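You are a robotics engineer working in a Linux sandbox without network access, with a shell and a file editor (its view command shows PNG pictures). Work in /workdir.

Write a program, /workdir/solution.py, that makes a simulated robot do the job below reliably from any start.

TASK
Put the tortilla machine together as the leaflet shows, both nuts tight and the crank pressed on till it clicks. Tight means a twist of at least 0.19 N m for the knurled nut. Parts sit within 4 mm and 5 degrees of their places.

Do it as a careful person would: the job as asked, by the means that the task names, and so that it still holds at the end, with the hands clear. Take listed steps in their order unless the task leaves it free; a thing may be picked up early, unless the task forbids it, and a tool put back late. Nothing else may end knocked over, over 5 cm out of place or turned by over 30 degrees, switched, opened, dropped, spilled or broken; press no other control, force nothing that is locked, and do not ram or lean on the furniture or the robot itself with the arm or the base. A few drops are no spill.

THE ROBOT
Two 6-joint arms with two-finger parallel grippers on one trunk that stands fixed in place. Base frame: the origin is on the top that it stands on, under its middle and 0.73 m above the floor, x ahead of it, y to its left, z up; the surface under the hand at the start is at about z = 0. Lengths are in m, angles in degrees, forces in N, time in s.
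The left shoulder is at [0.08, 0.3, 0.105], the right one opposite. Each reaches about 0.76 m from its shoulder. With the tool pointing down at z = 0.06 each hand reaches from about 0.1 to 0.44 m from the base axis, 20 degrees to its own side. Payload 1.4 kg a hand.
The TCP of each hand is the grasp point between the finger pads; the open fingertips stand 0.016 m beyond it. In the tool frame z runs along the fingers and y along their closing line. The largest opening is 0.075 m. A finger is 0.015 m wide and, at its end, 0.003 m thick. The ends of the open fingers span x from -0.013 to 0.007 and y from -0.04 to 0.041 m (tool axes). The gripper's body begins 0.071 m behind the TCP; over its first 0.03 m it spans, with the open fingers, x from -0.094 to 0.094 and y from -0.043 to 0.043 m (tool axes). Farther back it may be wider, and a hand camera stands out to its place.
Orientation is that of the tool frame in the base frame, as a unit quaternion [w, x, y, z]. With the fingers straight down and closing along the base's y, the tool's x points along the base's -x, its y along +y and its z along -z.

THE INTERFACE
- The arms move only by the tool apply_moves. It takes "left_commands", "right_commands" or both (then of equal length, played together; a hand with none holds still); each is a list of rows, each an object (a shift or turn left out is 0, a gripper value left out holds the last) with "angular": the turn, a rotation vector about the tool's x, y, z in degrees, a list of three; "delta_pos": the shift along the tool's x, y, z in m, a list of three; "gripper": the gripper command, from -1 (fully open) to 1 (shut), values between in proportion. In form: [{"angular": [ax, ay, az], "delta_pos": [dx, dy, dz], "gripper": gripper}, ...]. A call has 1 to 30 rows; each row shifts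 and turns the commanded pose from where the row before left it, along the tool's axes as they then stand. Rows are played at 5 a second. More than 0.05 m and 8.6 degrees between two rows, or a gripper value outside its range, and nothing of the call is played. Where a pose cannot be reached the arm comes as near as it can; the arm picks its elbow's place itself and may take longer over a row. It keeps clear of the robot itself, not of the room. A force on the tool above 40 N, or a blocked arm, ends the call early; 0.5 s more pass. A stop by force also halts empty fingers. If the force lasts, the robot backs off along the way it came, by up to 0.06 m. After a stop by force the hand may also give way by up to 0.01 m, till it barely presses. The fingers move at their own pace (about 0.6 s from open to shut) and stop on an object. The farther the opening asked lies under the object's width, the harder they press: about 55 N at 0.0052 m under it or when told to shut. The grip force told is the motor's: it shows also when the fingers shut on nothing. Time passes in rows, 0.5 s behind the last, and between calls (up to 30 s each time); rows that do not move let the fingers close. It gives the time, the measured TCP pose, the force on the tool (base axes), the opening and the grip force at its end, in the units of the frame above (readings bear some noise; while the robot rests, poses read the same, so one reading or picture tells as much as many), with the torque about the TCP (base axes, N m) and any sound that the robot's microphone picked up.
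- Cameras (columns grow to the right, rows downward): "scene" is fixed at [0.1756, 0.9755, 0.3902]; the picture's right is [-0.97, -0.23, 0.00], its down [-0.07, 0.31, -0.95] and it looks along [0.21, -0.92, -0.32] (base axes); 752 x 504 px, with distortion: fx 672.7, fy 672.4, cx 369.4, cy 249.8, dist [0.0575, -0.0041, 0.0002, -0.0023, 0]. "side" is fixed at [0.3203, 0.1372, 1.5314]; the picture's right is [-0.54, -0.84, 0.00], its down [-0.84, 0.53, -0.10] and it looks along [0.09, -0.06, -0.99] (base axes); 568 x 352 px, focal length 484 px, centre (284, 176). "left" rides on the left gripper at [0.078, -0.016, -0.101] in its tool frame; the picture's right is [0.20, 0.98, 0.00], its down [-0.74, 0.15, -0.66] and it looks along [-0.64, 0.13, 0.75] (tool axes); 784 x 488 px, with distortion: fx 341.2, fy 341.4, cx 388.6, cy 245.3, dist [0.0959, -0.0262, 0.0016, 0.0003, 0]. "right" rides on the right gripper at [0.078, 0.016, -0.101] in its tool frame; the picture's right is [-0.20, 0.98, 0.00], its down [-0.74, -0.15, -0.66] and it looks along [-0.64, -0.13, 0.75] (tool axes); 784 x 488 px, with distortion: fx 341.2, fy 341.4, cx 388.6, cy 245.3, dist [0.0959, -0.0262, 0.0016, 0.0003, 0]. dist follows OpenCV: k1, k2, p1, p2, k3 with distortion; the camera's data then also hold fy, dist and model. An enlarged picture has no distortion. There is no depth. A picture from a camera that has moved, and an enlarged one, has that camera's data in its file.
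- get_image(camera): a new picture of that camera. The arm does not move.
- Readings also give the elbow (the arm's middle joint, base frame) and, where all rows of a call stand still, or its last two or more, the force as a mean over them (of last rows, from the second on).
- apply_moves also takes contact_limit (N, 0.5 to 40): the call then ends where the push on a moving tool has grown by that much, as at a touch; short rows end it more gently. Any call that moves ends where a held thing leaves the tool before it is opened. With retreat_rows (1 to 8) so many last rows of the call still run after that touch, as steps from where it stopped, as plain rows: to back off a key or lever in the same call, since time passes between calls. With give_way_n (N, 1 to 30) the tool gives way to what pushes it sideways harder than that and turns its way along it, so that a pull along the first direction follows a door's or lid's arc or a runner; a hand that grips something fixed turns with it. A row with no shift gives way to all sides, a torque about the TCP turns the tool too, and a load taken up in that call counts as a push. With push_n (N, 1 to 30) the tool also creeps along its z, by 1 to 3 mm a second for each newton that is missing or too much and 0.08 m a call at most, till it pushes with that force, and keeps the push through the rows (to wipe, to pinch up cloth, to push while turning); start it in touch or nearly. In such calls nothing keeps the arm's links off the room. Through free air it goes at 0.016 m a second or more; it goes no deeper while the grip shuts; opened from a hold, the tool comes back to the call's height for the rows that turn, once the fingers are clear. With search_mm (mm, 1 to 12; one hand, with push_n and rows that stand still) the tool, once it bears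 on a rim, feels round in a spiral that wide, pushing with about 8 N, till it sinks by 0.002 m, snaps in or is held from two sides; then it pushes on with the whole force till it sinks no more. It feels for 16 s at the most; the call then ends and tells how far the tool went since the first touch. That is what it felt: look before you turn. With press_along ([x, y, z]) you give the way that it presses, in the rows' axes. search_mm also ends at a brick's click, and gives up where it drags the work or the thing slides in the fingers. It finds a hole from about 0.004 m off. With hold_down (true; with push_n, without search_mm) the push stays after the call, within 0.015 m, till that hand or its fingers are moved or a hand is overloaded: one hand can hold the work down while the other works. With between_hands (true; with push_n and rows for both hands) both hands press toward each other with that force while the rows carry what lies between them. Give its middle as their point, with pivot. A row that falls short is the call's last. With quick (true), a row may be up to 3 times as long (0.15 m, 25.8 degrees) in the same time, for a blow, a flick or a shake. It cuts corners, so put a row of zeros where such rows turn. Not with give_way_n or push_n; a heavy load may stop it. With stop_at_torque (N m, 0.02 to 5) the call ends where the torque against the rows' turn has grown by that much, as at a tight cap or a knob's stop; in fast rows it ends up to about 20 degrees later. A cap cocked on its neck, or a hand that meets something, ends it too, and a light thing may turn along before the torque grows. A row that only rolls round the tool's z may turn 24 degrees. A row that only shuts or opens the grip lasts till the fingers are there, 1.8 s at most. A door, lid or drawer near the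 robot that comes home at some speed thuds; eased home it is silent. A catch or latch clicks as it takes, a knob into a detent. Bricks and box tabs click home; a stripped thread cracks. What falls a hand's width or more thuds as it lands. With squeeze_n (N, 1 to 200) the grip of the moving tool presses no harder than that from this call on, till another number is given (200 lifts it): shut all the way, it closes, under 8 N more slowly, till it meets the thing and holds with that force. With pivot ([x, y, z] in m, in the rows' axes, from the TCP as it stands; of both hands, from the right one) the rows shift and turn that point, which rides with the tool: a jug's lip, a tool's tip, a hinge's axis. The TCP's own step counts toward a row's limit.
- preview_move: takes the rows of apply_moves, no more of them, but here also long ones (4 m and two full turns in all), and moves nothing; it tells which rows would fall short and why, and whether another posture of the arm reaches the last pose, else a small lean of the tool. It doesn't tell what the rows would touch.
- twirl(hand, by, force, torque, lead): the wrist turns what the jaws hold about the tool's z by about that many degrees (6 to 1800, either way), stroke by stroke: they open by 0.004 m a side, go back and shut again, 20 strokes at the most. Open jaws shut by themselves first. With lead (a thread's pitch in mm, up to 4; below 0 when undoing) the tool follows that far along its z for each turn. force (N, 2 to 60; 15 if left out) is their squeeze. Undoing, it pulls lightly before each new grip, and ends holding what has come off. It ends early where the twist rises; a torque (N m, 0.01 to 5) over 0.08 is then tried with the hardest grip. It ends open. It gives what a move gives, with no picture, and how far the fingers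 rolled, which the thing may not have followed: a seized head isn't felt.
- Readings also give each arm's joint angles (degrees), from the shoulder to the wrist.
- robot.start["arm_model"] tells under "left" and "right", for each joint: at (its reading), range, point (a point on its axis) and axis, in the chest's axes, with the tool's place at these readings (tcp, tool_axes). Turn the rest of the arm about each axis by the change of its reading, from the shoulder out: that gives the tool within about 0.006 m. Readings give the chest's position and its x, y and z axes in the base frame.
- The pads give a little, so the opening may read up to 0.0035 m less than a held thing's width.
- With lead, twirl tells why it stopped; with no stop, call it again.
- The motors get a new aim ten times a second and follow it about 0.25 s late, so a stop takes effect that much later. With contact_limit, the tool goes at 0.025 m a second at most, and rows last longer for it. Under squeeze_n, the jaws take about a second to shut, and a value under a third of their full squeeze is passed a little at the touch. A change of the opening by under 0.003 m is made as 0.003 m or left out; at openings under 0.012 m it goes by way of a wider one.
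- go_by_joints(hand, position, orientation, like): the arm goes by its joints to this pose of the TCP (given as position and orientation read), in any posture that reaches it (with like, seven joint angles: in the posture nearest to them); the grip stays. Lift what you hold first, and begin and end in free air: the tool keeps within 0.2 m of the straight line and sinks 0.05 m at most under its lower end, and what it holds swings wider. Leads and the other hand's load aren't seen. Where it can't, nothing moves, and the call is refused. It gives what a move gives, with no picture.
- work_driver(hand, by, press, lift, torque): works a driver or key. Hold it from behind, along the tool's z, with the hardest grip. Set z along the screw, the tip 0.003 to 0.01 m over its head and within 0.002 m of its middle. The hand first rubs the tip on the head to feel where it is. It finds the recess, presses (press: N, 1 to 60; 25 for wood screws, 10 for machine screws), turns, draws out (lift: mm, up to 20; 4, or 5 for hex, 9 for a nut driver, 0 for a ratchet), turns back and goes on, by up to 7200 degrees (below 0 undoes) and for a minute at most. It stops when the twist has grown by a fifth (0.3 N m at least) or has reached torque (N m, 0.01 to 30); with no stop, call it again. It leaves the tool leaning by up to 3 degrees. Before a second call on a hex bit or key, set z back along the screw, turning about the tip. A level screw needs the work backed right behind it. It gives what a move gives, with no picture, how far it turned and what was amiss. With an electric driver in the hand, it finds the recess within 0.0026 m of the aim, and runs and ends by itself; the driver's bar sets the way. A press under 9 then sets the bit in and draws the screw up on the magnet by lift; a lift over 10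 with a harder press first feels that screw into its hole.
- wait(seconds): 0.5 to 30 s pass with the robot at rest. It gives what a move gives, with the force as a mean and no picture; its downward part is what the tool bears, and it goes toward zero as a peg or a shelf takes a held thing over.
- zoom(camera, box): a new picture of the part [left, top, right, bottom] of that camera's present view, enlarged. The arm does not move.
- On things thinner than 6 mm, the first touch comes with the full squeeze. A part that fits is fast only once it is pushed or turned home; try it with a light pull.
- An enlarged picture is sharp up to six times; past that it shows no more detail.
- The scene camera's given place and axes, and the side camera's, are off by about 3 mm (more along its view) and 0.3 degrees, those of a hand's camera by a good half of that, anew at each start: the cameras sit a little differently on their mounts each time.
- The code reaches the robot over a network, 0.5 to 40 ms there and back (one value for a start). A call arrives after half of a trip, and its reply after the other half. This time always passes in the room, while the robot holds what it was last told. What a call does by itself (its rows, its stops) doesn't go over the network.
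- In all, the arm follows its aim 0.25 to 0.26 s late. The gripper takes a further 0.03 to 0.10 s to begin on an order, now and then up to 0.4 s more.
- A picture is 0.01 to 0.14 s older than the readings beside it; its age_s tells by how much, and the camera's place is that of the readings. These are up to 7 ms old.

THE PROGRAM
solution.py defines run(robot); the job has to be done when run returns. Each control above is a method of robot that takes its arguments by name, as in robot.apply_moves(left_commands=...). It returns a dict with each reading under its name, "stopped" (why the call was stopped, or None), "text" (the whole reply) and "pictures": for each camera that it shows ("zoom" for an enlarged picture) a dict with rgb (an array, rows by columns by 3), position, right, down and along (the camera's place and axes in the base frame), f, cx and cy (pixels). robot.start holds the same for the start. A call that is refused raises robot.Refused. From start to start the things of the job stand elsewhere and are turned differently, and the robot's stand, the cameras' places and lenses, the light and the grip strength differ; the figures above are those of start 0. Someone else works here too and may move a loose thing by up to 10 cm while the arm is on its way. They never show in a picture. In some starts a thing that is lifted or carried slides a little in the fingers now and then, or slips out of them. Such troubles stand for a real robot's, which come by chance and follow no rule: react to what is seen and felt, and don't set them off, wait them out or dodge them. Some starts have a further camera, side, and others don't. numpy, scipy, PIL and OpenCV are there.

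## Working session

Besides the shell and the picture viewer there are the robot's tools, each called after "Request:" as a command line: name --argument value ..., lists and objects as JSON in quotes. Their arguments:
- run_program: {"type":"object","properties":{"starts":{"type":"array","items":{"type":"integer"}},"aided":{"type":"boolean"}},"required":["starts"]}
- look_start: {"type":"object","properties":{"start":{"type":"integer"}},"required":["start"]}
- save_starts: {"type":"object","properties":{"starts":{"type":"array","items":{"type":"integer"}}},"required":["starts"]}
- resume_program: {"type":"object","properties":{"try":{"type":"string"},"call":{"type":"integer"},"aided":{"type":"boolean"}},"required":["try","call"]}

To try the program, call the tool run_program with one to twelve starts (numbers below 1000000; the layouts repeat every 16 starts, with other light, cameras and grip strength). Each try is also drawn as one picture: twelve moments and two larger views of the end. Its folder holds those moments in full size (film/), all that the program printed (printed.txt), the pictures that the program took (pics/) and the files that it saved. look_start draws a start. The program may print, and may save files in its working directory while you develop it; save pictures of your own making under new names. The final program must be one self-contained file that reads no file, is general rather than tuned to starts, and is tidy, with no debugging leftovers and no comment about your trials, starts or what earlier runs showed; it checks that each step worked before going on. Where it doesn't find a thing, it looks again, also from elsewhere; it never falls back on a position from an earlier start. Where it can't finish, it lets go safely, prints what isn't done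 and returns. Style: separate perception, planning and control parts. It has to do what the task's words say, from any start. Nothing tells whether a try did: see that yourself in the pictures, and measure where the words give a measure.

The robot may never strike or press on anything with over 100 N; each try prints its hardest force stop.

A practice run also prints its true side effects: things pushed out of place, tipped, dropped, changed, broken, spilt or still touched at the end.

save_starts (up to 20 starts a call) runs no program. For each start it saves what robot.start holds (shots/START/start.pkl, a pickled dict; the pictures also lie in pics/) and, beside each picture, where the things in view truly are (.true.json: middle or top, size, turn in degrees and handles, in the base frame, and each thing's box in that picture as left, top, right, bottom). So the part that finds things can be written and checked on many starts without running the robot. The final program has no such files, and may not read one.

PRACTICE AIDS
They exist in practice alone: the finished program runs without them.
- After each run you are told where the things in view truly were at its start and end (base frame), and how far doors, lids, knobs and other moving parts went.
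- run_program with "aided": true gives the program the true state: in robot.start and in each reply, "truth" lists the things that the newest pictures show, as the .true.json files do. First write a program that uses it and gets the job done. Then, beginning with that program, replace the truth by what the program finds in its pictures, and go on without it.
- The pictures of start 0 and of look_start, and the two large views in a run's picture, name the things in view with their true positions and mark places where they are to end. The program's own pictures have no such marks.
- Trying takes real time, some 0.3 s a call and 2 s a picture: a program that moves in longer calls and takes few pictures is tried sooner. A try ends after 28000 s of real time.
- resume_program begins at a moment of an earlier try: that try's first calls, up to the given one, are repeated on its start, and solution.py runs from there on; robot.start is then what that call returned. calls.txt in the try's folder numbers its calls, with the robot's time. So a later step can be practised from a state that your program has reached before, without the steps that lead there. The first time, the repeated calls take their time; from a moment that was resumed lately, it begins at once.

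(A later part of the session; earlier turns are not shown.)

```bash
cd /workdir && sed -n 1,300p src/g_plan.py
```

```text
# =============================================================================
# Planning: clearance and paths
# =============================================================================

JOINT_LEVERS = np.array([5.5, 5.5, 5.5, 4.5, 4.0, 4.0]) * MM
AMPLE = 12 * MM
CAMERA = np.array([78, 0, -101]) * MM


def stride(a, b):
    """About how far the hand travels between two sets of joint angles."""
    return np.linalg.norm((a - b) * JOINT_LEVERS, axis=-1)


def skin(shape, edge_count, spot_count):
    return np.vstack([points[::max(1, len(points) // count)]
                      for points, count in ((shape.points, edge_count), (shape.spots, spot_count))])


FINGERS = skin(Shape(gripper_shape(0.02).solids[1:4]), 130, 50) + [0, 0.01, 0]
CARRIAGE = skin(Shape([box((-94, 10), (-23, 0), (-71, -49))]), 36, 1)
HAND_BODY = Shape([box((-94, 10), (-43, 43), (-78, -49)), box((-95, -15), (-29, 29), (-166, -78)),
                   box((72, 98), (-31, 31), (-124, -95)), box((-15, 72), (-14, 14), (-135, -108))])
PALM = skin(HAND_BODY, 260, 160)
WRIST_PARTS = skin(Shape([box((-30, 74), (-35, 35), (-35, 38)), turned(2, [(-30, 30), (96, 30)], centre=(74, 0))]), 70, 110)
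FOREARM_END = skin(Shape([box((150, 245), (-32, 32), (28, 92))]), 30, 20)

TRUNK = Shape([turned(2, [(0, 60), (50, 60), (108, 44)], sides=12),
               tapered([((-22, 22), (-22, 22), 108), ((-190, -146), (-22, 22), 450)])], spacing=0.1)
ARM_FOOT = Shape([turned(2, [(0, 62), (160, 62)], sides=12)], spacing=0.1)
RACK_ROOM = [Shape([Solid((solid.corners[:, None] / MM + 10 * np.vstack([np.eye(3), -np.eye(3)])).reshape(-1, 3))], spacing=0.1)
             for solid in RACK.shape.solids if solid.corners[:, 0].min() < -0.25]


def hand_points(opening):
    """Points on the gripper in the tool's axes, and the extra room that each is given."""
    jaw = np.vstack([FINGERS, CARRIAGE]) - [0, opening / 2, 0]
    margins = np.r_[np.zeros(len(FINGERS)), np.full(len(CARRIAGE), 3 * MM)]
    return np.vstack([jaw, jaw * [1, -1, 1], PALM]), np.r_[margins, margins, np.full(len(PALM), 3 * MM)]


def overreach(points):
    """How far points stand out toward the back of the table, where the leaflet leans."""
    return np.max(points[:, 0] - 0.51 - 0.3 * points[:, 2])


class Space:
    """Tells how much room a hand, and what it holds, has among the known things."""

    def __init__(self, world, hand, load=None, without=(), alone=False):
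        self.tool = world.tools[hand]
        self.load = np.zeros((0, 3)) if load is None else carry(load.place, skin(load.kind.shape, 300, 100))
        things = [(thing.kind.shape, thing.pose) for thing in world.things if thing is not load and thing not in without]
        things += [(TRUNK, np.eye(4))] + [(ARM_FOOT, shift(*arm_base(name)[:2])) for name in HANDS]
        things += [(shape, world.rack) for shape in RACK_ROOM if world.rack is not None]
        self.things = [(shape, inverse(place), carry(place, shape.centre)) for shape, place in things]
        if not alone:
            self.add_hand(world.tools[other_hand(hand)].pose, world.tools[other_hand(hand)].opening)

    def add_hand(self, place, opening):
        self.things += [(shape, inverse(place), carry(place, shape.centre))
                        for shape in (gripper_at(round(opening / MM)), HAND_BODY)]

    def points(self, q, opening):
        frames = arm_frames(self.tool.hand, self.tool.true_joints(q))
        points, margins = hand_points(opening)
        points = np.vstack([carry(frames[-1] @ self.tool.place, np.vstack([points, self.load])),
                            carry(frames[2], WRIST_PARTS), carry(frames[1], FOREARM_END)]) + self.tool.offset
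        return points, np.r_[margins, np.zeros(len(self.load)), np.full(len(WRIST_PARTS) + len(FOREARM_END), 3 * MM)]

    def room(self, q, opening, enough=-1.0):
        """The least clearance, up to AMPLE; the search ends once it is under enough."""
        points, margins = self.points(q, opening)
        least = min(AMPLE, np.min(points[:, 2] - margins))
        low, high = points.min(axis=0), points.max(axis=0)
        for shape, back, middle in self.things:
            if least < enough:
                break
            if np.linalg.norm(middle - np.clip(middle, low, high)) < shape.radius + AMPLE:
                local = carry(back, points)
                near = np.all(np.abs(local - shape.centre) < shape.half_size + least + 5 * MM, axis=1)
                if near.any():
                    least = min(least, np.min(-shape.depth(local[near]) - margins[near]))
        return least

    def overreach(self, q):
        return overreach(self.points(q, 0.04)[0])

    def waypoints(self, start, goal):
        """Postures above the ends, and then at random ever wider about the way."""
        ends = self.tool.pose_at(start), self.tool.pose_at(goal)
        yield from self.tool.joints_at(np.array([shift(z=rise) @ end for rise in (0.04, 0.09) for end in ends]))
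        for size in np.linspace(0.4, 2.5, 500):
            share = np.clip(DICE.uniform(-0.3, 1.3), 0, 1)
            yield start + share * (goal - start) + size * DICE.normal((0, -9, -3, -3, 0, 0), (9, 10, 12, 12, 7, 14))

    def path(self, start, goal, opening):
        """Joint angles to pass through from start to goal: two trees grow from the ends until they meet."""
        ends = [(q, self.room(q, opening) - MM) for q in (start, goal)]
        farthest = max(self.overreach(start), self.overreach(goal), 0) + 12 * MM

        def free(q):
            need = min(AMPLE - MM, *(room + 0.2 * stride(q, end) for end, room in ends))
            return self.room(q, opening, need) >= need and self.overreach(q) < farthest

        def steps(a, b):
            return np.linspace(a, b, 2 + int(stride(a, b) / (7 * MM)))[1:]

        def grow(tree, target):
            route = min(tree, key=lambda route: stride(route[-1], target))
            way = steps(route[-1], target)
            reached = len(list(itertools.takewhile(free, way)))
            if reached == len(way) or reached > 2:
                tree.append(route + [target if reached == len(way) else way[reached * 3 // 4]])
            return reached == len(way)

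        def shortened(route):
            points = [q for a, b in zip(route, route[1:]) for q in np.linspace(a, b, 3, False)] + route[-1:]
            kept = [0]
            while kept[-1] < len(points) - 1:
                kept.append(next((k for k in range(len(points) - 1, kept[-1] + 1, -1)
                                  if all(map(free, DICE.permutation(steps(points[kept[-1]], points[k]))))), kept[-1] + 1))
            return [points[k] for k in kept]

        trees = [[start]], [[goal]]
        if all(map(free, DICE.permutation(steps(start, goal)))):
            return [goal]
        for count, target in enumerate(self.waypoints(start, goal)):
            near, far = trees[count % 2], trees[1 - count % 2]
            size = len(near)
            if slack(target) > 3:
                grow(near, target)
            if len(near) > size and grow(far, near[-1][-1]):
                return shortened(shortened(trees[1][-1] + trees[0][-1][-2::-1])[::-1])[1:]
        raise Trouble(f"no free way for the {self.tool.hand} hand")


def blindness(world, hand, q, point):
    """How poorly a point is seen from those joint angles."""
    ray = carry(inverse(world.tools[hand].pose_at(q) @ world.cameras[hand].place), point)
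    return np.linalg.norm(ray) + 0.4 * np.linalg.norm(unit(ray) - unit([0, -0.3, 1]))


def visibility(world, hand, q, thing):
    """How much of a thing's edges a hand's camera would see from those joint angles, and how large."""
    tools = {name: tool.pose_at(q if name == hand else tool.q) for name, tool in world.tools.items()}
    camera = tools[hand] @ world.cameras[hand].place
    points = carry(thing.pose, skin(thing.kind.shape, 80, 1))
    rays = carry(inverse(camera), points)
    shown = np.all(np.abs(rays[:, :2]) < rays[:, 2:] * [0.95, 0.6], axis=1)
    covers = [(gripper_at(0 if name == hand else 30), place) for name, place in tools.items()]
    for shape, place in covers + [(other.kind.shape, other.pose) for other in world.things if other is not thing]:
        back = inverse(place)
        shown[shown] = ~shape.hides(carry(back, camera[:3, 3]), carry(back, points[shown]))
    return np.sum(1 / np.linalg.norm(rays[shown], axis=1))


def choose_lookout(world, hand, thing):
    """Joint angles from which an idle hand sees a thing well and keeps to its side of the other arm, or None."""
    side, busy, space = side_of(hand), world.tools[other_hand(hand)], Space(world, hand)
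    border = np.max(side * Space(world, busy.hand, world.load(busy.hand)).points(busy.q, busy.opening)[0][:, 1])
    postures = [np.r_[yaw, reach, swing, roll] for yaw, reach, swing, roll in itertools.product(
        range(-20, 61, 10), ((-19, 110, 85), (-8, 92, 83), (8, 81, 84), (-2, 95, 68)), (75, 90, 105), range(-60, 61, 30))]
    scores = [visibility(world, hand, q, thing) for q in postures]
    for score, q in sorted(zip(scores, postures), key=first, reverse=True):
        if (score > 0 and np.min(side * space.points(q, 0.0)[0][:, 1]) > border + 25 * MM
                and space.overreach(q) < 0 and space.room(q, 0.0, AMPLE) >= AMPLE):
            return q
    return None


# =============================================================================
# Planning: grips
# =============================================================================

class Grip:
    """The tool's pose in a part's axes, and the part's width there."""

    def __init__(self, place, width, cost):
        self.place, self.width, self.cost = place, width, cost


def pinches(point, across, width, depth, cost=0.0):
    """Grips from all sides on a point (mm), closing along a direction, the tips that far past the point."""
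    across = unit(across)
    aside = unit(np.cross(across, EY if abs(across[1]) < 0.9 else EX))
    for sign, angle in itertools.product(SIDES, range(0, 360, 10)):
        axes = np.c_[aside, sign * across, np.cross(aside, sign * across)]
        yield Grip(pose(np.array(point) * MM, axes) @ turn(y=angle) @ at(2, 0, depth - 15.5), width * MM, cost)


def round_pinches(point, axis, width, depth, cost=0.0):
    for angle in range(0, 180, 12):
        yield from pinches(point, turn(*angle * np.eye(3)[axis])[:3, 0], width, depth, cost)


def past_the_end(grips, x):
    """Grips near one end of a plate; dearer are those whose camera does not look past that end and down along it."""
    for grip in grips:
        camera = carry(grip.place, CAMERA) / MM
        grip.cost += 0 if camera[0] * np.sign(x) > 95 and camera[2] > 150 else 6
        yield grip


def clear_of_part(kind, grip, opening, room):
    points, margins = hand_points(opening)
    points = carry(grip.place, points)
    near = np.all(np.abs(points - kind.shape.centre) < kind.shape.half_size + 4 * MM, axis=1)
    return np.min(-kind.shape.depth(points[near]) - margins[near], initial=1) > room


def usable(kind, sets):
    grips = itertools.chain(*sets.get("roller" if kind in (WHITE, BLUE) else kind.name, list)())
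    return [grip for grip in grips if clear_of_part(kind, grip, grip.width + 4 * MM, 0.8 * MM)]


@functools.lru_cache(maxsize=None)
def grips_of(kind):
    """The grips in which a part can be built in."""
    return usable(kind, {
        "roller": lambda: [round_pinches((0, 5, 0), 1, 46, 11), round_pinches((0, 5, 0), 1, 46, 6, 0.6)],
        "bearing bar": lambda: [pinches((x, 0, 22.8), EY, 18, depth, abs(x) / 20 + (8 - depth) / 5)
                                for x in (0, -14, 14, -36, 36) for depth in (8, 5)],
        "nut": lambda: [round_pinches((0, 0, 10), 2, 24.8, 5)],
        "gear guard": lambda: [past_the_end(pinches((x, -4, 96.8), EY, 12, depth, (11 - depth) / 8), x)
                               for x in (-36, 36) for depth in (11, 7)],
        "hopper": lambda: [pinches((0, side * 49.55, 44), EY, 3, 9, 0.3) for side in SIDES]
        + [pinches((side * 35.4, y, 44), EX, 3, 9, abs(y) / 30) for side in SIDES for y in (0, -18, 18)],
        "lid": lambda: [round_pinches((0, 0, 29.5), 2, 25.4, 8)],
        "slide": lambda: [pinches((-59, 0, 21), EY, 38.4, 7), pinches((-59, 0, 22), EX, 5.8, 9)],
        "crank": lambda: [pinches((x, -22.8, 0), EY, 4.8, 5.5, (x - 21.5) / 5) for x in (21.5, 24)],
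    })


@functools.lru_cache(maxsize=None)
def lifting_grips_of(kind):
    """The grips in which a part that has fallen over, or lies hemmed in, can at least be lifted."""
    return grips_of(kind) + usable(kind, {
        "roller": lambda: [pinches(carry(turn(y=angle), (0, 81.75, 16)), EY, 7.5, 7) for angle in range(0, 360, 30)],
        "bearing bar": lambda: [pinches((side * 23.5, 0, 8), across, width, 4)
                                for side in SIDES for across, width in ((EX, 9.9), (EY, 11.3))]
        + [pinches((side * 41, 0, 22.8), EZ, 7.8, 5) for side in SIDES],
        "nut": lambda: [round_pinches((0, 0, 10), 2, 24.8, 2.5)],
        "gear guard": lambda: [pinches((x, -6, 96.85), EZ, 3.5, depth, (3 - depth) / 2) for x in (-25, 0, 25) for depth in (3, 1.5, 0)]
        + [pinches((x, 0, z), EY, 4, 7) for x in (-47, 0, 47) for z in (6, 45, 85)],
        "hopper": lambda: [pinches((side * 40, y, 9.5), EX, 10, 1, abs(y) / 30) for side in SIDES for y in (-56, 56)],
        "lid": lambda: [pinches((0, 0, 4), EX, 66, 3)]
        + [pinches(point, EZ, 12, 9) for side in SIDES for point in ((side * 28, 0, 6), (0, side * 42, 6))],
    })


def pokes(kind, point, direction):
    """Poses of the shut fingers, in a part's axes, whose tips push on a point (mm)."""
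    aside = unit(np.cross(direction, EZ if abs(direction[2]) < 0.9 else EX))
    straight = pose(rotation=np.c_[aside, np.cross(direction, aside), direction])
    tips, grips = hand_points(0.0)[0], []
    for slant, bearing, roll in itertools.product((20, 35, 47, 58, 68), range(0, 360, 20), range(0, 360, 30)):
        place = straight @ turn(z=bearing) @ turn(y=slant) @ turn(z=roll - bearing)
        points = carry(place, tips)
        foremost = points[(points @ direction > np.max(points[tips[:, 2] > 0] @ direction) - MM) & (tips[:, 2] > 0)]
        grip = Grip(pose(np.array(point) * MM - foremost.mean(axis=0)) @ place, 0.0, (slant / 45) ** 2)
        if clear_of_part(kind, grip, 0.0, -1.2 * MM):
            grips.append(grip)
    return grips


class Seat:
    """Where a part goes in the machine's axes, and how it gets there.

    It comes in against way_out, halts for a look at each of the stops, and is let go within the early range.
    The variants are the poses that count as the same, each with its cost. The seat lies where
    the parts in the bearing seats have come to lie; a part is driven on from it to its home.
    """

    def __init__(self, name, kind, place, stops, way_out=EZ, early=(0, 0), variants=None, home=(0, 0, 0), bearers=(),
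                 play=2.0, aim=1.0, snaps=False):
        self.name, self.kind, self.place, self.bearers, self.snaps = name, kind, place, bearers, snaps
        self.play, self.aim = play * MM, aim * MM
        self.stops, self.way_out, self.early = np.array(stops) * MM, np.array(way_out, float), np.array(early) * MM
        self.variants = variants or [(same, 0.0) for same in kind.same]
        self.home, self.part, self.done, self.tries = at(*home) @ place, None, False, 0

    def lie(self):
        """The pose of the part that is in this seat; of those that look the same, the one most like its home."""
        return nearest_twin(self.kind, self.part.place, self.home)

    def offset(self):
        """The level shift and turn by which the bearing parts together lie off their homes."""
        if not self.bearers or not all(seat.part for seat in self.bearers):
            return np.eye(4)
        return level_fit(np.vstack([carry(seat.home, seat.kind.shape.corners) for seat in self.bearers]),
                         np.vstack([carry(seat.lie(), seat.kind.shape.corners) for seat in self.bearers]))

    def pose(self, frame, variant, height=0.0):
        return frame.pose @ self.offset() @ pose(self.way_out * height) @ self.place @ variant

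    def only(self, place, like, way_out):
        """A seat at that place, for the part that is already here, turned the way it is."""
```

```bash
cd /workdir && sed -n 300,565p src/g_plan.py
```

```text
        """A seat at that place, for the part that is already here, turned the way it is."""
        return Seat(self.name, self.kind, place, (10,), way_out, variants=[(inverse(place) @ like, 0.0)], bearers=self.bearers)


def leaned(tool, poses, pivots, most):
    """The poses, tipped outward about a point, or each about its own, by as little as brings them into reach."""
    pivots, out = np.broadcast_to(pivots, (len(poses), 3)), poses.copy()
    axis = unit(np.cross(pivots.mean(axis=0) - arm_base(tool.hand), EZ))
    for angle in np.linspace(most, 0, 5):
        tipped = turn(*angle * axis) @ poses
        tipped[:, :3, 3] += pivots - carry(turn(*angle * axis), pivots)
        good = slack(tool.joints_at(tipped)) > 3
        out[good] = tipped[good]
    return out


def posture_costs(tool, poses):
    """Joint angles for tool poses, and a cost for nearness to the joints' limits and for leaning."""
    q = tool.joints_at(poses)
    margin = slack(q)
    lean = np.degrees(np.arccos(np.clip(-poses[..., 2, 2], -1, 1)))
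    camera_height = (poses @ [0.097, 0, -0.095, 1])[..., 2]
    cost = (lean / 45) ** 2 + 2 * ramp(margin, 14, 2) ** 2 + 2 * ramp(q[..., 2], 45, 15) ** 2
    return q, np.where((margin > 2) & (camera_height > 12 * MM) & (lean < 85), cost, np.inf)


def flatness(poses):
    """A cost for tool poses from which the camera looks straight down, and so shows heights and tilts poorly."""
    return 1.5 * ramp(np.degrees(np.arccos(np.clip(poses[..., 2, :3] @ unit(CAMERA), -1, 1))), 28, 10)


def crowding(room, least=0.7 * MM):
    return np.inf if room < least else 3 * ramp(room, 7 * MM, 0) ** 2 + 3 * ramp(room, 2.5 * MM, 0)


class Grasp:
    """A hand and a grip with which a part can be taken and brought to a seat."""

    NEAR, BACK, LIFT, SPARE = 16 * MM, 45 * MM, 28 * MM, 14 * MM

    def __init__(self, hand, grip, variant, release, cost, meeting=None):
        self.hand, self.grip, self.variant, self.release, self.cost = hand, grip, variant, release, cost
        self.meeting, self.failures = meeting, 0

    @property
    def opening(self):
        return self.grip.width and self.grip.width + self.SPARE

    def held_at(self, opening):
        """Whether fingers that are told to shut, and stand that far apart, still hold the part."""
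        return opening > max(self.grip.width - 5 * MM, 0.3 * self.grip.width)

    def poses(self, tool, thing):
        return taking_poses(tool, thing.pose, self.grip.place[None], thing.held)[0]

    def in_part_axes(self, cov):
        """A covariance given about the tool's axes, in those of the part held."""
        return adjoint(self.grip.place) @ cov @ adjoint(self.grip.place).T


def taking_poses(tool, part, places, in_the_air):
    """For each grip, the tool's poses on the part, near it, back from it for a look, and with the part lifted."""
    points, origin, lift = (part @ places)[:, :3, 3], part[:3, 3], 0.0 if in_the_air else Grasp.LIFT
    tools = leaned(tool, part @ places, points, 6)
    return np.stack([tools, leaned(tool, tools @ shift(z=-Grasp.NEAR), origin, 4),
                     leaned(tool, tools @ shift(z=-Grasp.BACK), points, 16),
                     leaned(tool, shift(z=lift) @ tools, origin + lift * EZ, 8)], axis=1)


def taking_postures(tool, thing, grips, shunned):
    """For each grip, the joint angles of its taking poses, and a cost that does not yet count the room."""
    places = np.array([grip.place for grip in grips])
    poses = taking_poses(tool, thing.pose, places, thing.held)
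    joints, costs = posture_costs(tool, poses)
    askew = np.degrees(np.linalg.norm((poses[:, 0] - thing.pose @ places)[:, :3, 1], axis=1))
    own = [grip.cost + 3 * ((tool.hand, grip) in shunned) for grip in grips]
    return joints, own + 0.8 * askew + np.maximum(costs[:, 0], 0.5 * costs.max(axis=1))


def seating_postures(tool, frame, seat, grips, costs):
    """The grips (by number) and variants in which a hand reaches a seat, each with its cost added to the one given."""
    places, some = np.array([grip.place for grip in grips]), np.flatnonzero(np.isfinite(costs))
    for variant, extra in seat.variants:
        goals = np.array([seat.pose(frame, variant, height) for height in (0, seat.stops[0])]) @ places[some, None]
        totals = costs[some] + extra + posture_costs(tool, goals)[1].max(axis=1) + flatness(goals[:, 0])
        yield from ((total, tool.hand, k, variant) for total, k in zip(totals, some) if np.isfinite(total))


def taking_cost(space, grip, joints):
    cost = 0.0
    for q in joints:
        cost = max(cost, crowding(space.room(q, grip.width and grip.width + Grasp.SPARE, 0)))
        if cost == np.inf:
            return cost
    return cost + ramp(max(space.overreach(q) for q in joints[[0, 3]]), 0, 0.1) * 6


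def leaving_cost(space, seat, grip, tool):
    """The cost of letting go at the seat, and how far short of it that has to be."""
    best, hover = (np.inf, 0.0), space.tool.joints_at(pose(seat.way_out * seat.stops[0]) @ tool)
    if space.room(hover, grip.width, 3 * MM) < 3 * MM:
        return best
    for release in np.arange(seat.early[0], seat.early[1] + 0.1 * MM, 1.5 * MM):
        there = pose(seat.way_out * release) @ tool
        poses = np.array([there, pose(seat.way_out * 8 * MM) @ there, there @ shift(z=-10 * MM), there @ shift(z=-25 * MM)])
        cost = 0.0
        for q in space.tool.joints_at(poses):
            cost = max(cost, crowding(space.room(q, grip.width + 4 * MM, 0)) if slack(q) > 0 else np.inf)
            if cost == np.inf:
                break
        best = min(best, (cost + (release - seat.early[0]) / (4 * MM), release))
        if cost < 0.4:
            break
    return best


def choose_grasp(world, thing, seat, grips=None, shunned=()):
    """The cheapest way to take a thing where it lies and bring it to a seat, or None."""
    grips, frame = grips or grips_of(thing.kind), world.all(FRAME)[0]
    options, spaces, taking = [], {}, {}
    for hand, tool in world.tools.items():
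        if thing.parent is not tool:
            spaces[hand] = Space(world, hand, without=[thing], alone=not thing.held)
            taking[hand], costs = taking_postures(tool, thing, grips, shunned)
            options += seating_postures(tool, frame, seat, grips, costs)
    best, taken, tests = Grasp(None, None, None, 0.0, np.inf), {}, 0
    for total, hand, k, variant in sorted(options, key=first):
        if total > best.cost or tests > (500 if best.hand else 2500):
            break
        if (hand, k) not in taken:
            taken[hand, k] = taking_cost(spaces[hand], grips[k], taking[hand][k])
            tests += 1
        total += taken[hand, k]
        if total < best.cost:
            extra, release = leaving_cost(Space(world, hand, without=[thing], alone=True), seat, grips[k],
                                          seat.pose(frame, variant) @ grips[k].place)
            tests += 1
            if total + extra < best.cost:
                best = Grasp(hand, grips[k], variant, release, total + extra)
    return best if best.hand else None


def passable(options, more_cost, count=40):
    """A mixed handful of the cheaper options, as pairs of cost and grip number, that a further cost leaves possible."""
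    options = sorted(options, key=lambda option: option[0] + DICE.uniform(0, 3))[:300]
    totals = ((cost + more_cost(*rest), rest[0]) for cost, _, *rest in options)
    return list(itertools.islice((total for total in totals if np.isfinite(total[0])), count))


def holding_costs(tool, meetings, grip):
    """The cost of each of a part's poses in the air for a hand that comes from its own side to hold it there."""
    poses = (meetings @ grip.place)[:, None] @ np.array([np.eye(4), shift(z=-Grasp.BACK)])
    return np.where(side_of(tool.hand) * poses[:, 0, 1, 2] < -0.2, posture_costs(tool, poses)[1].max(axis=1), np.inf)


def meeting_cost(world, thing, meeting, grips):
    """How crowded it is when both hands, each in its grip, hold a thing at that pose or draw back from it."""
    cost = 0.0
    for hand, tool in world.tools.items():
        space, other = Space(world, hand, without=[thing], alone=True), grips[other_hand(hand)]
        space.add_hand(meeting @ other.place, other.width + 6 * MM)
        cost += taking_cost(space, grips[hand], tool.joints_at(taking_poses(tool, meeting, grips[hand].place[None], True)[0]))
    return cost


def choose_relay(world, thing, seat, grips, shunned):
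    """A grasp that lifts a thing, with a meeting pose in the air from which the other hand can bring it to a seat, or None."""
    frame, finals, options = world.all(FRAME)[0], grips_of(thing.kind), []
    meetings = np.array([pose(DICE.uniform((0.22, -0.08, 0.22), (0.34, 0.08, 0.28)), axes) @ pose(-thing.kind.shape.centre)
                         for axes in Rotation.from_quat(DICE.normal(size=(1200, 4))).as_matrix()])
    for hand in HANDS:
        giver, taker = world.tools[hand], world.tools[other_hand(hand)]
        here, there = (Space(world, tool.hand, without=[thing], alone=True) for tool in (giver, taker))
        joints, costs = taking_postures(giver, thing, grips, shunned)
        lifts = passable([(costs[k], hand, k) for k in np.flatnonzero(np.isfinite(costs))],
                         lambda k: taking_cost(here, grips[k], joints[k]))
        puts = lifts and passable(seating_postures(taker, frame, seat, finals, np.array([grip.cost for grip in finals])),
                                  lambda k, way: leaving_cost(there, seat, finals[k], seat.pose(frame, way) @ finals[k].place)[0])
        gives = [(cost + holding_costs(giver, meetings, grips[k]), grips[k]) for cost, k in lifts]
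        takes = [(cost + holding_costs(taker, meetings, finals[k]), finals[k]) for cost, k in puts]
        options += [(np.min(give + take), hand, meetings[np.argmin(give + take)], {hand: lift, taker.hand: final})
                    for (give, lift), (take, final) in itertools.product(gives, takes)]
    best = Grasp(None, None, None, 0.0, np.inf)
    for total, hand, meeting, pair in sorted(options, key=first)[:900]:
        if total < best.cost:
            total += meeting_cost(world, thing, meeting, pair)
        if total < best.cost:
            best = Grasp(hand, pair[hand], np.eye(4), 0.0, total, meeting)
    return best if best.hand else None


def choose_put(world, thing, seat, grasp):
    """The cheapest way to leave a thing that is already held at a seat, or None."""
    frame, tool, hold = world.all(FRAME)[0], world.tools[grasp.hand], inverse(thing.place)
    space, options = Space(world, grasp.hand, without=[thing], alone=True), []
    for variant, extra in seat.variants:
        goals = np.array([seat.pose(frame, variant, height) for height in (0, seat.stops[0])]) @ hold
        cost = extra + posture_costs(tool, goals)[1].max()
        if np.isfinite(cost):
            extra, release = leaving_cost(space, seat, grasp.grip, goals[0])
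            options.append(Grasp(grasp.hand, grasp.grip, variant, release, cost + extra))
    return min((option for option in options if np.isfinite(option.cost)), key=lambda option: option.cost, default=None)


def widest_arc(space, nut, grip):
    """The turns of a nut's pose (degrees, clockwise) over the widest arc that a hand can follow in that grip."""
    angles = np.arange(180, -180, -6)
    joints = space.tool.joints_at(np.array([nut @ turn(z=angle) @ grip.place for angle in angles]))
    good = np.array([slack(q) > 5 and space.room(q, grip.width + 6 * MM, 0) > 0.5 * MM for q in joints])
    runs = [list(run) for fine, run in itertools.groupby(range(2 * len(angles)), lambda k: good[k % len(angles)]) if fine]
    return 180 - 6 * np.array(max(runs, key=len, default=[])[:29])


def choose_stroke(world, nut):
    """The hand, the grip and the arc for turning a nut that stands on its stud."""
    options = []
    for hand, lean in itertools.product(HANDS, (14, 22, 30)):
        grip = Grip(at(z=12.3) @ turn(y=180 - lean) @ at(2.8, 0, -10.5), 24.8 * MM, lean / 3)
        arc = widest_arc(Space(world, hand, without=[nut], alone=True), upright(nut.pose, nut.pose[2, 3]), grip)
        options.append((grip.cost - 6 * len(arc), hand, grip, arc))
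    return min(options, key=first)[1:]


def lay_by(world, thing, stand=None, rest=0):
    """A seat where a part can be set down: its empty stand, or the bare table, best as it will lie in the machine."""
    frame, kind, spots = world.all(FRAME)[0], thing.kind, []
    if stand is not None and stand.parent is None:
        return Seat(stand.kind.name, kind, inverse(frame.pose) @ stand.pose, (42, 29), early=(4.5, 6), play=4)
    others = [(other.kind.shape, inverse(other.pose)) for other in world.things if other is not thing]
    for x, y in itertools.product(np.arange(0.15, 0.47, 0.03), np.arange(-0.2, 0.21, 0.05)):
        for yaw in range(-180, 180, 30):
            place = shift(x, y) @ turn(z=yaw) @ kind.rests[rest]
            points = carry(place, skin(kind.shape, 40, 20)) * [1, 1, 0] + [0, 0, 4 * MM]
            if all(shape.depth(carry(back, points)).max() < -18 * MM for shape, back in others):
                askew = min(gap(turn(z=yaw), same)[1] for same in kind.same) if kind is not NUT else 0
                spots.append((inverse(frame.pose) @ place, askew / 20 + 8 * abs(x - 0.18)))
    return Seat("free spot", kind, np.eye(4), (24, 12), variants=sorted(spots, key=lambda spot: spot[1])[:90], play=10, aim=10)


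def spins(axis, angles, cost):
    return [(turn(*angle * np.eye(3)[axis]), cost(angle)) for angle in angles]


def leaflet():
    """The seats in the leaflet's order; nuts, slide and crank are first set down short of their homes."""
    rolled = spins(1, range(-180, 180, 15), lambda angle: min(abs(angle) / 6, 5))
    turned_nut = spins(2, range(0, 360, 15), lambda angle: 0.0)
    swung = spins(1, range(-30, 211, 15), lambda angle: abs(angle - 90) / 90)
    white = Seat("white roller", WHITE, at(SLOT_X, 0, AXLE_Z), (58, 31), variants=rolled)
    blue = Seat("blue roller", BLUE, at(-SLOT_X, 0, AXLE_Z), (58, 31), early=(0, 7.5), variants=rolled)
    bars = [Seat("bearing bar", BAR, at(0, side * WALL_Y, WALL_TOP - 18.9), (34, 22.5), early=(0, 4.5))
            for side in SIDES]
    nuts = [Seat("nut", NUT, at(0, side * WALL_Y, BAR_TOP + 6.4), (17, 7), variants=turned_nut, home=-6.4 * EZ)
            for side in SIDES]
    guard = Seat("gear guard", GUARD, at(0, 95, 11.8), (52, 41.5), early=(12, 18), play=3)
    hopper = Seat("hopper", HOPPER, at(0, 0, BAR_TOP - 8), (26, 11.5), bearers=bars)
    lid = Seat("lid", LID, at(0, 0, BAR_TOP + 36.2), (22, 11), bearers=[hopper])
    slide = Seat("slide", SLIDE, at(-50, 0, 11.8), (80, 68), way_out=(-1, 0, 0.12), early=(0, 12),
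                 home=46.2 * EX, play=3.5)
    crank = Seat("crank", CRANK, at(SLOT_X, -88, AXLE_Z), (30, 17), way_out=-EY, variants=swung, home=2 * EY,
                 bearers=[white], play=3.5, aim=0.6, snaps=True)
    return [white, blue, *bars, *nuts, guard, hopper, lid, slide, crank]
```

```bash
cd /workdir && cat src/h_control.py && cat src/e_world.py
```

```text
# =============================================================================
# Control: moving the hands and taking pictures
# =============================================================================

class Trouble(Exception):
    """A step went wrong; it may be tried again."""


class Hands:
    """Sends rows to the robot and keeps the world up to date with its readings."""

    FRICTION = np.array([0.25, 0.28, 0.18, 0.22, 0.28, 0.28])
    DITHER, FULL_OPENING = 0.5, 0.075

    def __init__(self, robot, world):
        self.robot, self.world, self.reply, self.clicks = robot, world, robot.start, 0
        self.aim = {hand: read_pose(robot.start, hand) for hand in HANDS}
        self.wish = {hand: world.tools[hand].q for hand in HANDS}
        self.lead = {hand: np.zeros(6) for hand in HANDS}
        self.burden = {hand: (np.zeros(3), np.zeros(3)) for hand in HANDS}

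    def call(self, control, **arguments):
        try:
            self.reply = getattr(self.robot, control)(**arguments)
        except self.robot.Refused as refusal:
            raise Trouble(f"the robot refused a move ({refusal})") from refusal
        self.world.follow_reply(self.reply)
        self.clicks += any(sound in str(self.reply.get("heard")) for sound in ("snap", "click"))
        return self.reply

    def bear(self, hand, point=np.zeros(3), force=np.zeros(3)):
        """From the next rows on, the soft joints brace themselves against a force on a point of the tool."""
        self.burden[hand] = point, force

    def command(self, hand):
        """The pose to be commanded so that the arm comes to the joint angles wished."""
        q = self.wish[hand]
        return forward(hand, q + self.lead[hand] - yielding(hand, q, *self.burden[hand]))

    def resume_from_reading(self, hand, share):
        """Shifts the belief about the commanded pose toward where the arm has come to rest."""
        self.wish[hand] = self.world.tools[hand].q
        self.aim[hand] = blend(self.aim[hand], self.command(hand), share)

    def rows(self, hand, joints, lead=True, quick=False):
        """Rows through those joint angles, each joint led by as much as its friction holds it back."""
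        if slack(np.array(joints)).min() < -2:
            raise Trouble("a pose is out of reach")
        rows = []
        for q in joints:
            self.lead[hand] = lead * np.clip(self.lead[hand] + 2 * (q - self.wish[hand]), -self.FRICTION, self.FRICTION)
            self.wish[hand] = q
            start, goal = self.aim[hand], self.command(hand)
            length, angle = gap(start, goal)
            for share in np.linspace(0, 1, 2 + int(max(length / 0.045, angle / (24 if quick else 8))))[1:]:
                step = to_twist(inverse(self.aim[hand]) @ blend(start, goal, share))
                self.aim[hand] = self.aim[hand] @ from_twist(step)
                rows.append({"delta_pos": step[:3].tolist(), "angular": np.degrees(step[3:]).tolist()})
        return rows

    def finger_row(self, opening):
        return {"gripper": float(np.clip(1 - 2 * opening / self.FULL_OPENING, -1, 1))}

    def send(self, hand, rows, **options):
        """Plays rows; tells whether the torque stop that was asked for ended them."""
        for first in range(0, len(rows), 30):
            stopped = self.call("apply_moves", **{hand + "_commands": rows[first:first + 30]}, **options)["stopped"]
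            if stopped:
                self.lead[hand], self.wish[hand] = np.zeros(6), self.world.tools[hand].q
                self.aim[hand] = forward(hand, self.wish[hand])
                if "stop_at_torque" in options and "torque" in str(stopped):
                    return True
                raise Trouble(f"the {hand} hand was stopped ({stopped})")
        return False

    def play(self, hand, joints, opening=None, pressing=False, lead=True):
        """Moves through joint angles; unless it presses on something, an error that is left is made up for later."""
        rows = self.rows(hand, joints, lead)
        if opening is not None:
            rows[0].update(self.finger_row(opening))
        self.send(hand, rows)
        if not pressing:
            astray = gap(forward(hand, self.wish[hand]), forward(hand, self.world.tools[hand].q))[0]
            self.resume_from_reading(hand, 0.4 if astray < 2 * MM else 0.9)

    def travel(self, hand, path, opening=None, pace=34 * MM):
        """Follows a path of joint angles, starting and ending gently."""
        joints = []
        for a, b in zip([self.wish[hand], *path], path):
            count = int(stride(a, b) / pace) + 3
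            shares = np.cumsum(np.minimum(np.minimum(np.arange(count) + 1, count - np.arange(count)), 3))
            joints += [a + share / shares[-1] * (b - a) for share in shares]
        self.play(hand, joints, opening)

    def glide(self, hand, goal, pace=8 * MM, **options):
        """Moves the tool along a straight line to a true pose."""
        tool = self.world.tools[hand]
        start = tool.pose_at(self.wish[hand])
        length, angle = gap(start, goal)
        shares = np.linspace(0, 1, 2 + int(max(length, angle * 2 * MM) / pace))[1:]
        self.play(hand, tool.joints_at(np.array([blend(start, goal, share) for share in shares])), **options)

    def settle(self, hand, goal, within=0.5 * MM, tries=3):
        """Brings the tool to a true pose exactly; a fading dither frees the joints of their friction."""
        tool = self.world.tools[hand]
        if gap(tool.pose, goal)[0] > 5 * MM:
            self.glide(hand, goal)
        for _ in range(tries):
            length, angle = gap(tool.pose, goal)
            if length < within and angle < 0.4:
                break
            dither = self.DITHER * np.linspace(1, 0, 7) * (-1) ** np.arange(7)
            self.play(hand, tool.joints_at(goal) + dither[:, None] * [1, 1, -1, 1, 1, 1], lead=False)

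    def relax(self, hand):
        """Takes back the part of the command that only presses."""
        self.play(hand, [self.world.tools[hand].q] * 2, lead=False)

    def set_fingers(self, hand, opening):
        """Opens or shuts the fingers and returns the opening that they come to."""
        with contextlib.suppress(Trouble):
            self.send(hand, [self.finger_row(opening), {}])
        return self.reply[hand + "_opening"]

    def picture(self, hand):
        picture = self.robot.get_image(camera=hand)["pictures"][hand]
        self.world.follow_picture(hand, picture)
        return picture


# =============================================================================
# Perception: where arms, cameras and things are believed to be
# =============================================================================

class Body:
    """Something with an uncertain place in its parent's axes (no parent: the base frame)."""

    def __init__(self, cells, place, parent=None, kind=None):
        self.cells, self.place, self.parent, self.kind = cells, place, parent, kind

    @property
    def pose(self):
        return self.place if self.parent is None else self.parent.pose @ self.place

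    @property
    def held(self):
        return isinstance(self.parent, Tool)

    def rates(self, size):
        """The body's twist for a change of each of the filter's values."""
        out = np.zeros((6, size)) if self.parent is None else adjoint(inverse(self.place)) @ self.parent.rates(size)
        out[:, self.cells] += np.eye(6)
        return out

    def correct(self, change):
        self.place = self.place @ from_twist(change[self.cells])


class Tool(Body):
    """A hand: its reading, bent by the joints' offsets and sag, shifted, and a small rest that drifts."""

    REST, PLAY = spread(1.2, 1.2, 1.2, 0.3, 0.3, 0.3), spread(0.3, 0.3, 0.3, 0.08, 0.08, 0.08)
    BEND, OFFSET = np.diag([1.0, 1.0, 1.0, 9.0, 9.0, 9.0] + [0.5] * 5), np.eye(3) * (15 * MM) ** 2

    def __init__(self, hand, extend, reading):
        super().__init__(extend(self.REST), np.eye(4))
        self.hand, self.opening = hand, reading[hand + "_opening"]
        self.bend, self.bend_cells = np.zeros(11), extend(self.BEND)
        self.offset, self.offset_cells = np.zeros(3), extend(self.OFFSET)
        self.q = joints_for(hand, read_pose(reading, hand))

    @property
    def pose(self):
        return self.pose_at(self.q)

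    def true_joints(self, q):
        return q + bending(q) @ self.bend

    def pose_at(self, q):
        return pose(self.offset) @ forward(self.hand, self.true_joints(q)) @ self.place

    def joints_at(self, tools):
        """The joint readings at which the tool truly has that pose, or those poses."""
        true = joints_for(self.hand, pose(-self.offset) @ tools @ inverse(self.place))
        return true - bending(true - bending(true) @ self.bend) @ self.bend

    def rates(self, size):
        out = super().rates(size)
        out[:, self.bend_cells] = joint_twists(self.hand, self.true_joints(self.q)) @ bending(self.q)
        out[:3, self.offset_cells] = self.pose[:3, :3].T
        return out

    def correct(self, change):
        super().correct(change)
        self.bend, self.offset = self.bend + change[self.bend_cells], self.offset + change[self.offset_cells]


class World:
    """A Kalman filter over both arms, their cameras and all things found."""

    FLOOR = spread(0.15, 0.15, 0.15, 0.12, 0.12, 0.12)

    def __init__(self, start):
        self.cov, self.bodies, self.things, self.rack = np.zeros((0, 0)), [], [], None
        self.tools, self.cameras, self.told_mounts = {}, {}, {}
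        for hand in HANDS:
            tool = Tool(hand, self.extend, start)
            mount = inverse(read_pose(start, hand)) @ camera_pose(start["pictures"][hand])
            self.tools[hand], self.told_mounts[hand] = tool, mount
            self.cameras[hand] = Body(self.extend(spread(1.5, 1.5, 2, 0.2, 0.2, 0.2)), mount, tool)
            self.bodies += [tool, self.cameras[hand]]
            self.learn(None, tool, Match(tool.pose, np.linalg.inv(spread(4, 4, 4, 30, 30, 30))))

    def extend(self, cov):
        old = len(self.cov)
        self.cov = np.pad(self.cov, (0, len(cov)))
        self.cov[old:, old:] = cov
        return slice(old, len(self.cov))

    def add(self, kind, place, cov, parent=None):
        thing = Body(self.extend(cov), place, parent, kind)
        self.bodies.append(thing)
        self.things.append(thing)
        return thing

    def forget(self, thing):
        self.things = [other for other in self.things if thing not in (other, other.parent)]

    def all(self, kind):
        return [thing for thing in self.things if thing.kind is kind]

    def load(self, hand):
        return next((thing for thing in self.things if thing.parent is self.tools[hand]), None)

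    def follow(self, hand, read):
        """Takes over a tool's pose as read; what was learnt of the hand's rest fades as it moves."""
        tool, q = self.tools[hand], joints_for(hand, read)
        if np.isnan(q).any():
            return
        travel = np.linalg.norm(q - tool.q)
        kept = np.exp(-(travel / 45) ** 1.5)
        tool.q, tool.place = q, from_twist(to_twist(tool.place) * kept)
        self.cov[tool.cells] *= kept
        self.cov[:, tool.cells] *= kept
        self.loosen(tool, (1 - kept ** 2) * Tool.REST + min(travel / 0.5, 1) ** 2 * Tool.PLAY)

    def follow_reply(self, reply):
        for hand, tool in self.tools.items():
            self.follow(hand, read_pose(reply, hand))
            tool.opening = reply[hand + "_opening"]

    def follow_picture(self, hand, picture):
        self.follow(hand, camera_pose(picture) @ inverse(self.told_mounts[hand]))

    def loosen(self, body, cov):
        self.cov[body.cells, body.cells] += cov

    def reset(self, thing, place, cov, parent=None):
        thing.place, thing.parent = place, parent
        self.cov[thing.cells] = 0
        self.cov[:, thing.cells] = 0
        self.loosen(thing, cov)

    def attach(self, thing, parent):
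        """Lets the thing go with another parent from where it is now."""
        place, rates = self.between(parent, thing)
        change = np.eye(len(self.cov))
        change[thing.cells] = rates
        thing.place, thing.parent, self.cov = place, parent, change @ self.cov @ change.T

    def between(self, outer, inner):
        """The pose of one body in the axes of another, and its rates."""
        if outer is None:
            return inner.pose, inner.rates(len(self.cov))
        place = inverse(outer.pose) @ inner.pose
        return place, inner.rates(len(self.cov)) - adjoint(inverse(place)) @ outer.rates(len(self.cov))

    def doubt(self, outer, inner):
        rates = self.between(outer, inner)[1]
        return rates @ self.cov @ rates.T

    def surprise(self, outer, inner, found):
        """How many standard deviations a match lies from what was expected."""
        off = to_twist(inverse(self.between(outer, inner)[0]) @ found.place)
        weight = self._terms(outer, inner, found)[1]
        return np.sqrt(abs(off @ np.linalg.solve(np.eye(6) + weight @ self.doubt(outer, inner), weight @ off)))

    def learn(self, outer, inner, found):
        """Takes in a measured pose of one body in the axes of another."""
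        total = np.zeros(len(self.cov))
        for _ in range(3):
            rates, weight, pull = self._terms(outer, inner, found)
            gain = self.cov @ rates.T @ np.linalg.inv(np.eye(6) + weight @ rates @ self.cov @ rates.T)
            change = gain @ (pull + weight @ rates @ total) - total
            total += change
            for body in self.bodies:
                body.correct(change)
        self.cov = self.cov - gain @ weight @ rates @ self.cov
        self.cov = (self.cov + self.cov.T) / 2

    def _terms(self, outer, inner, found):
        place, rates = self.between(outer, inner)
        soften = np.linalg.inv(np.eye(6) + found.knowledge @ (self.FLOOR if inner.kind is None else inner.kind.floor))
        off = to_twist(inverse(place) @ found.place)
        return rates, soften @ found.knowledge, soften @ (found.knowledge @ off + found.pull)
```

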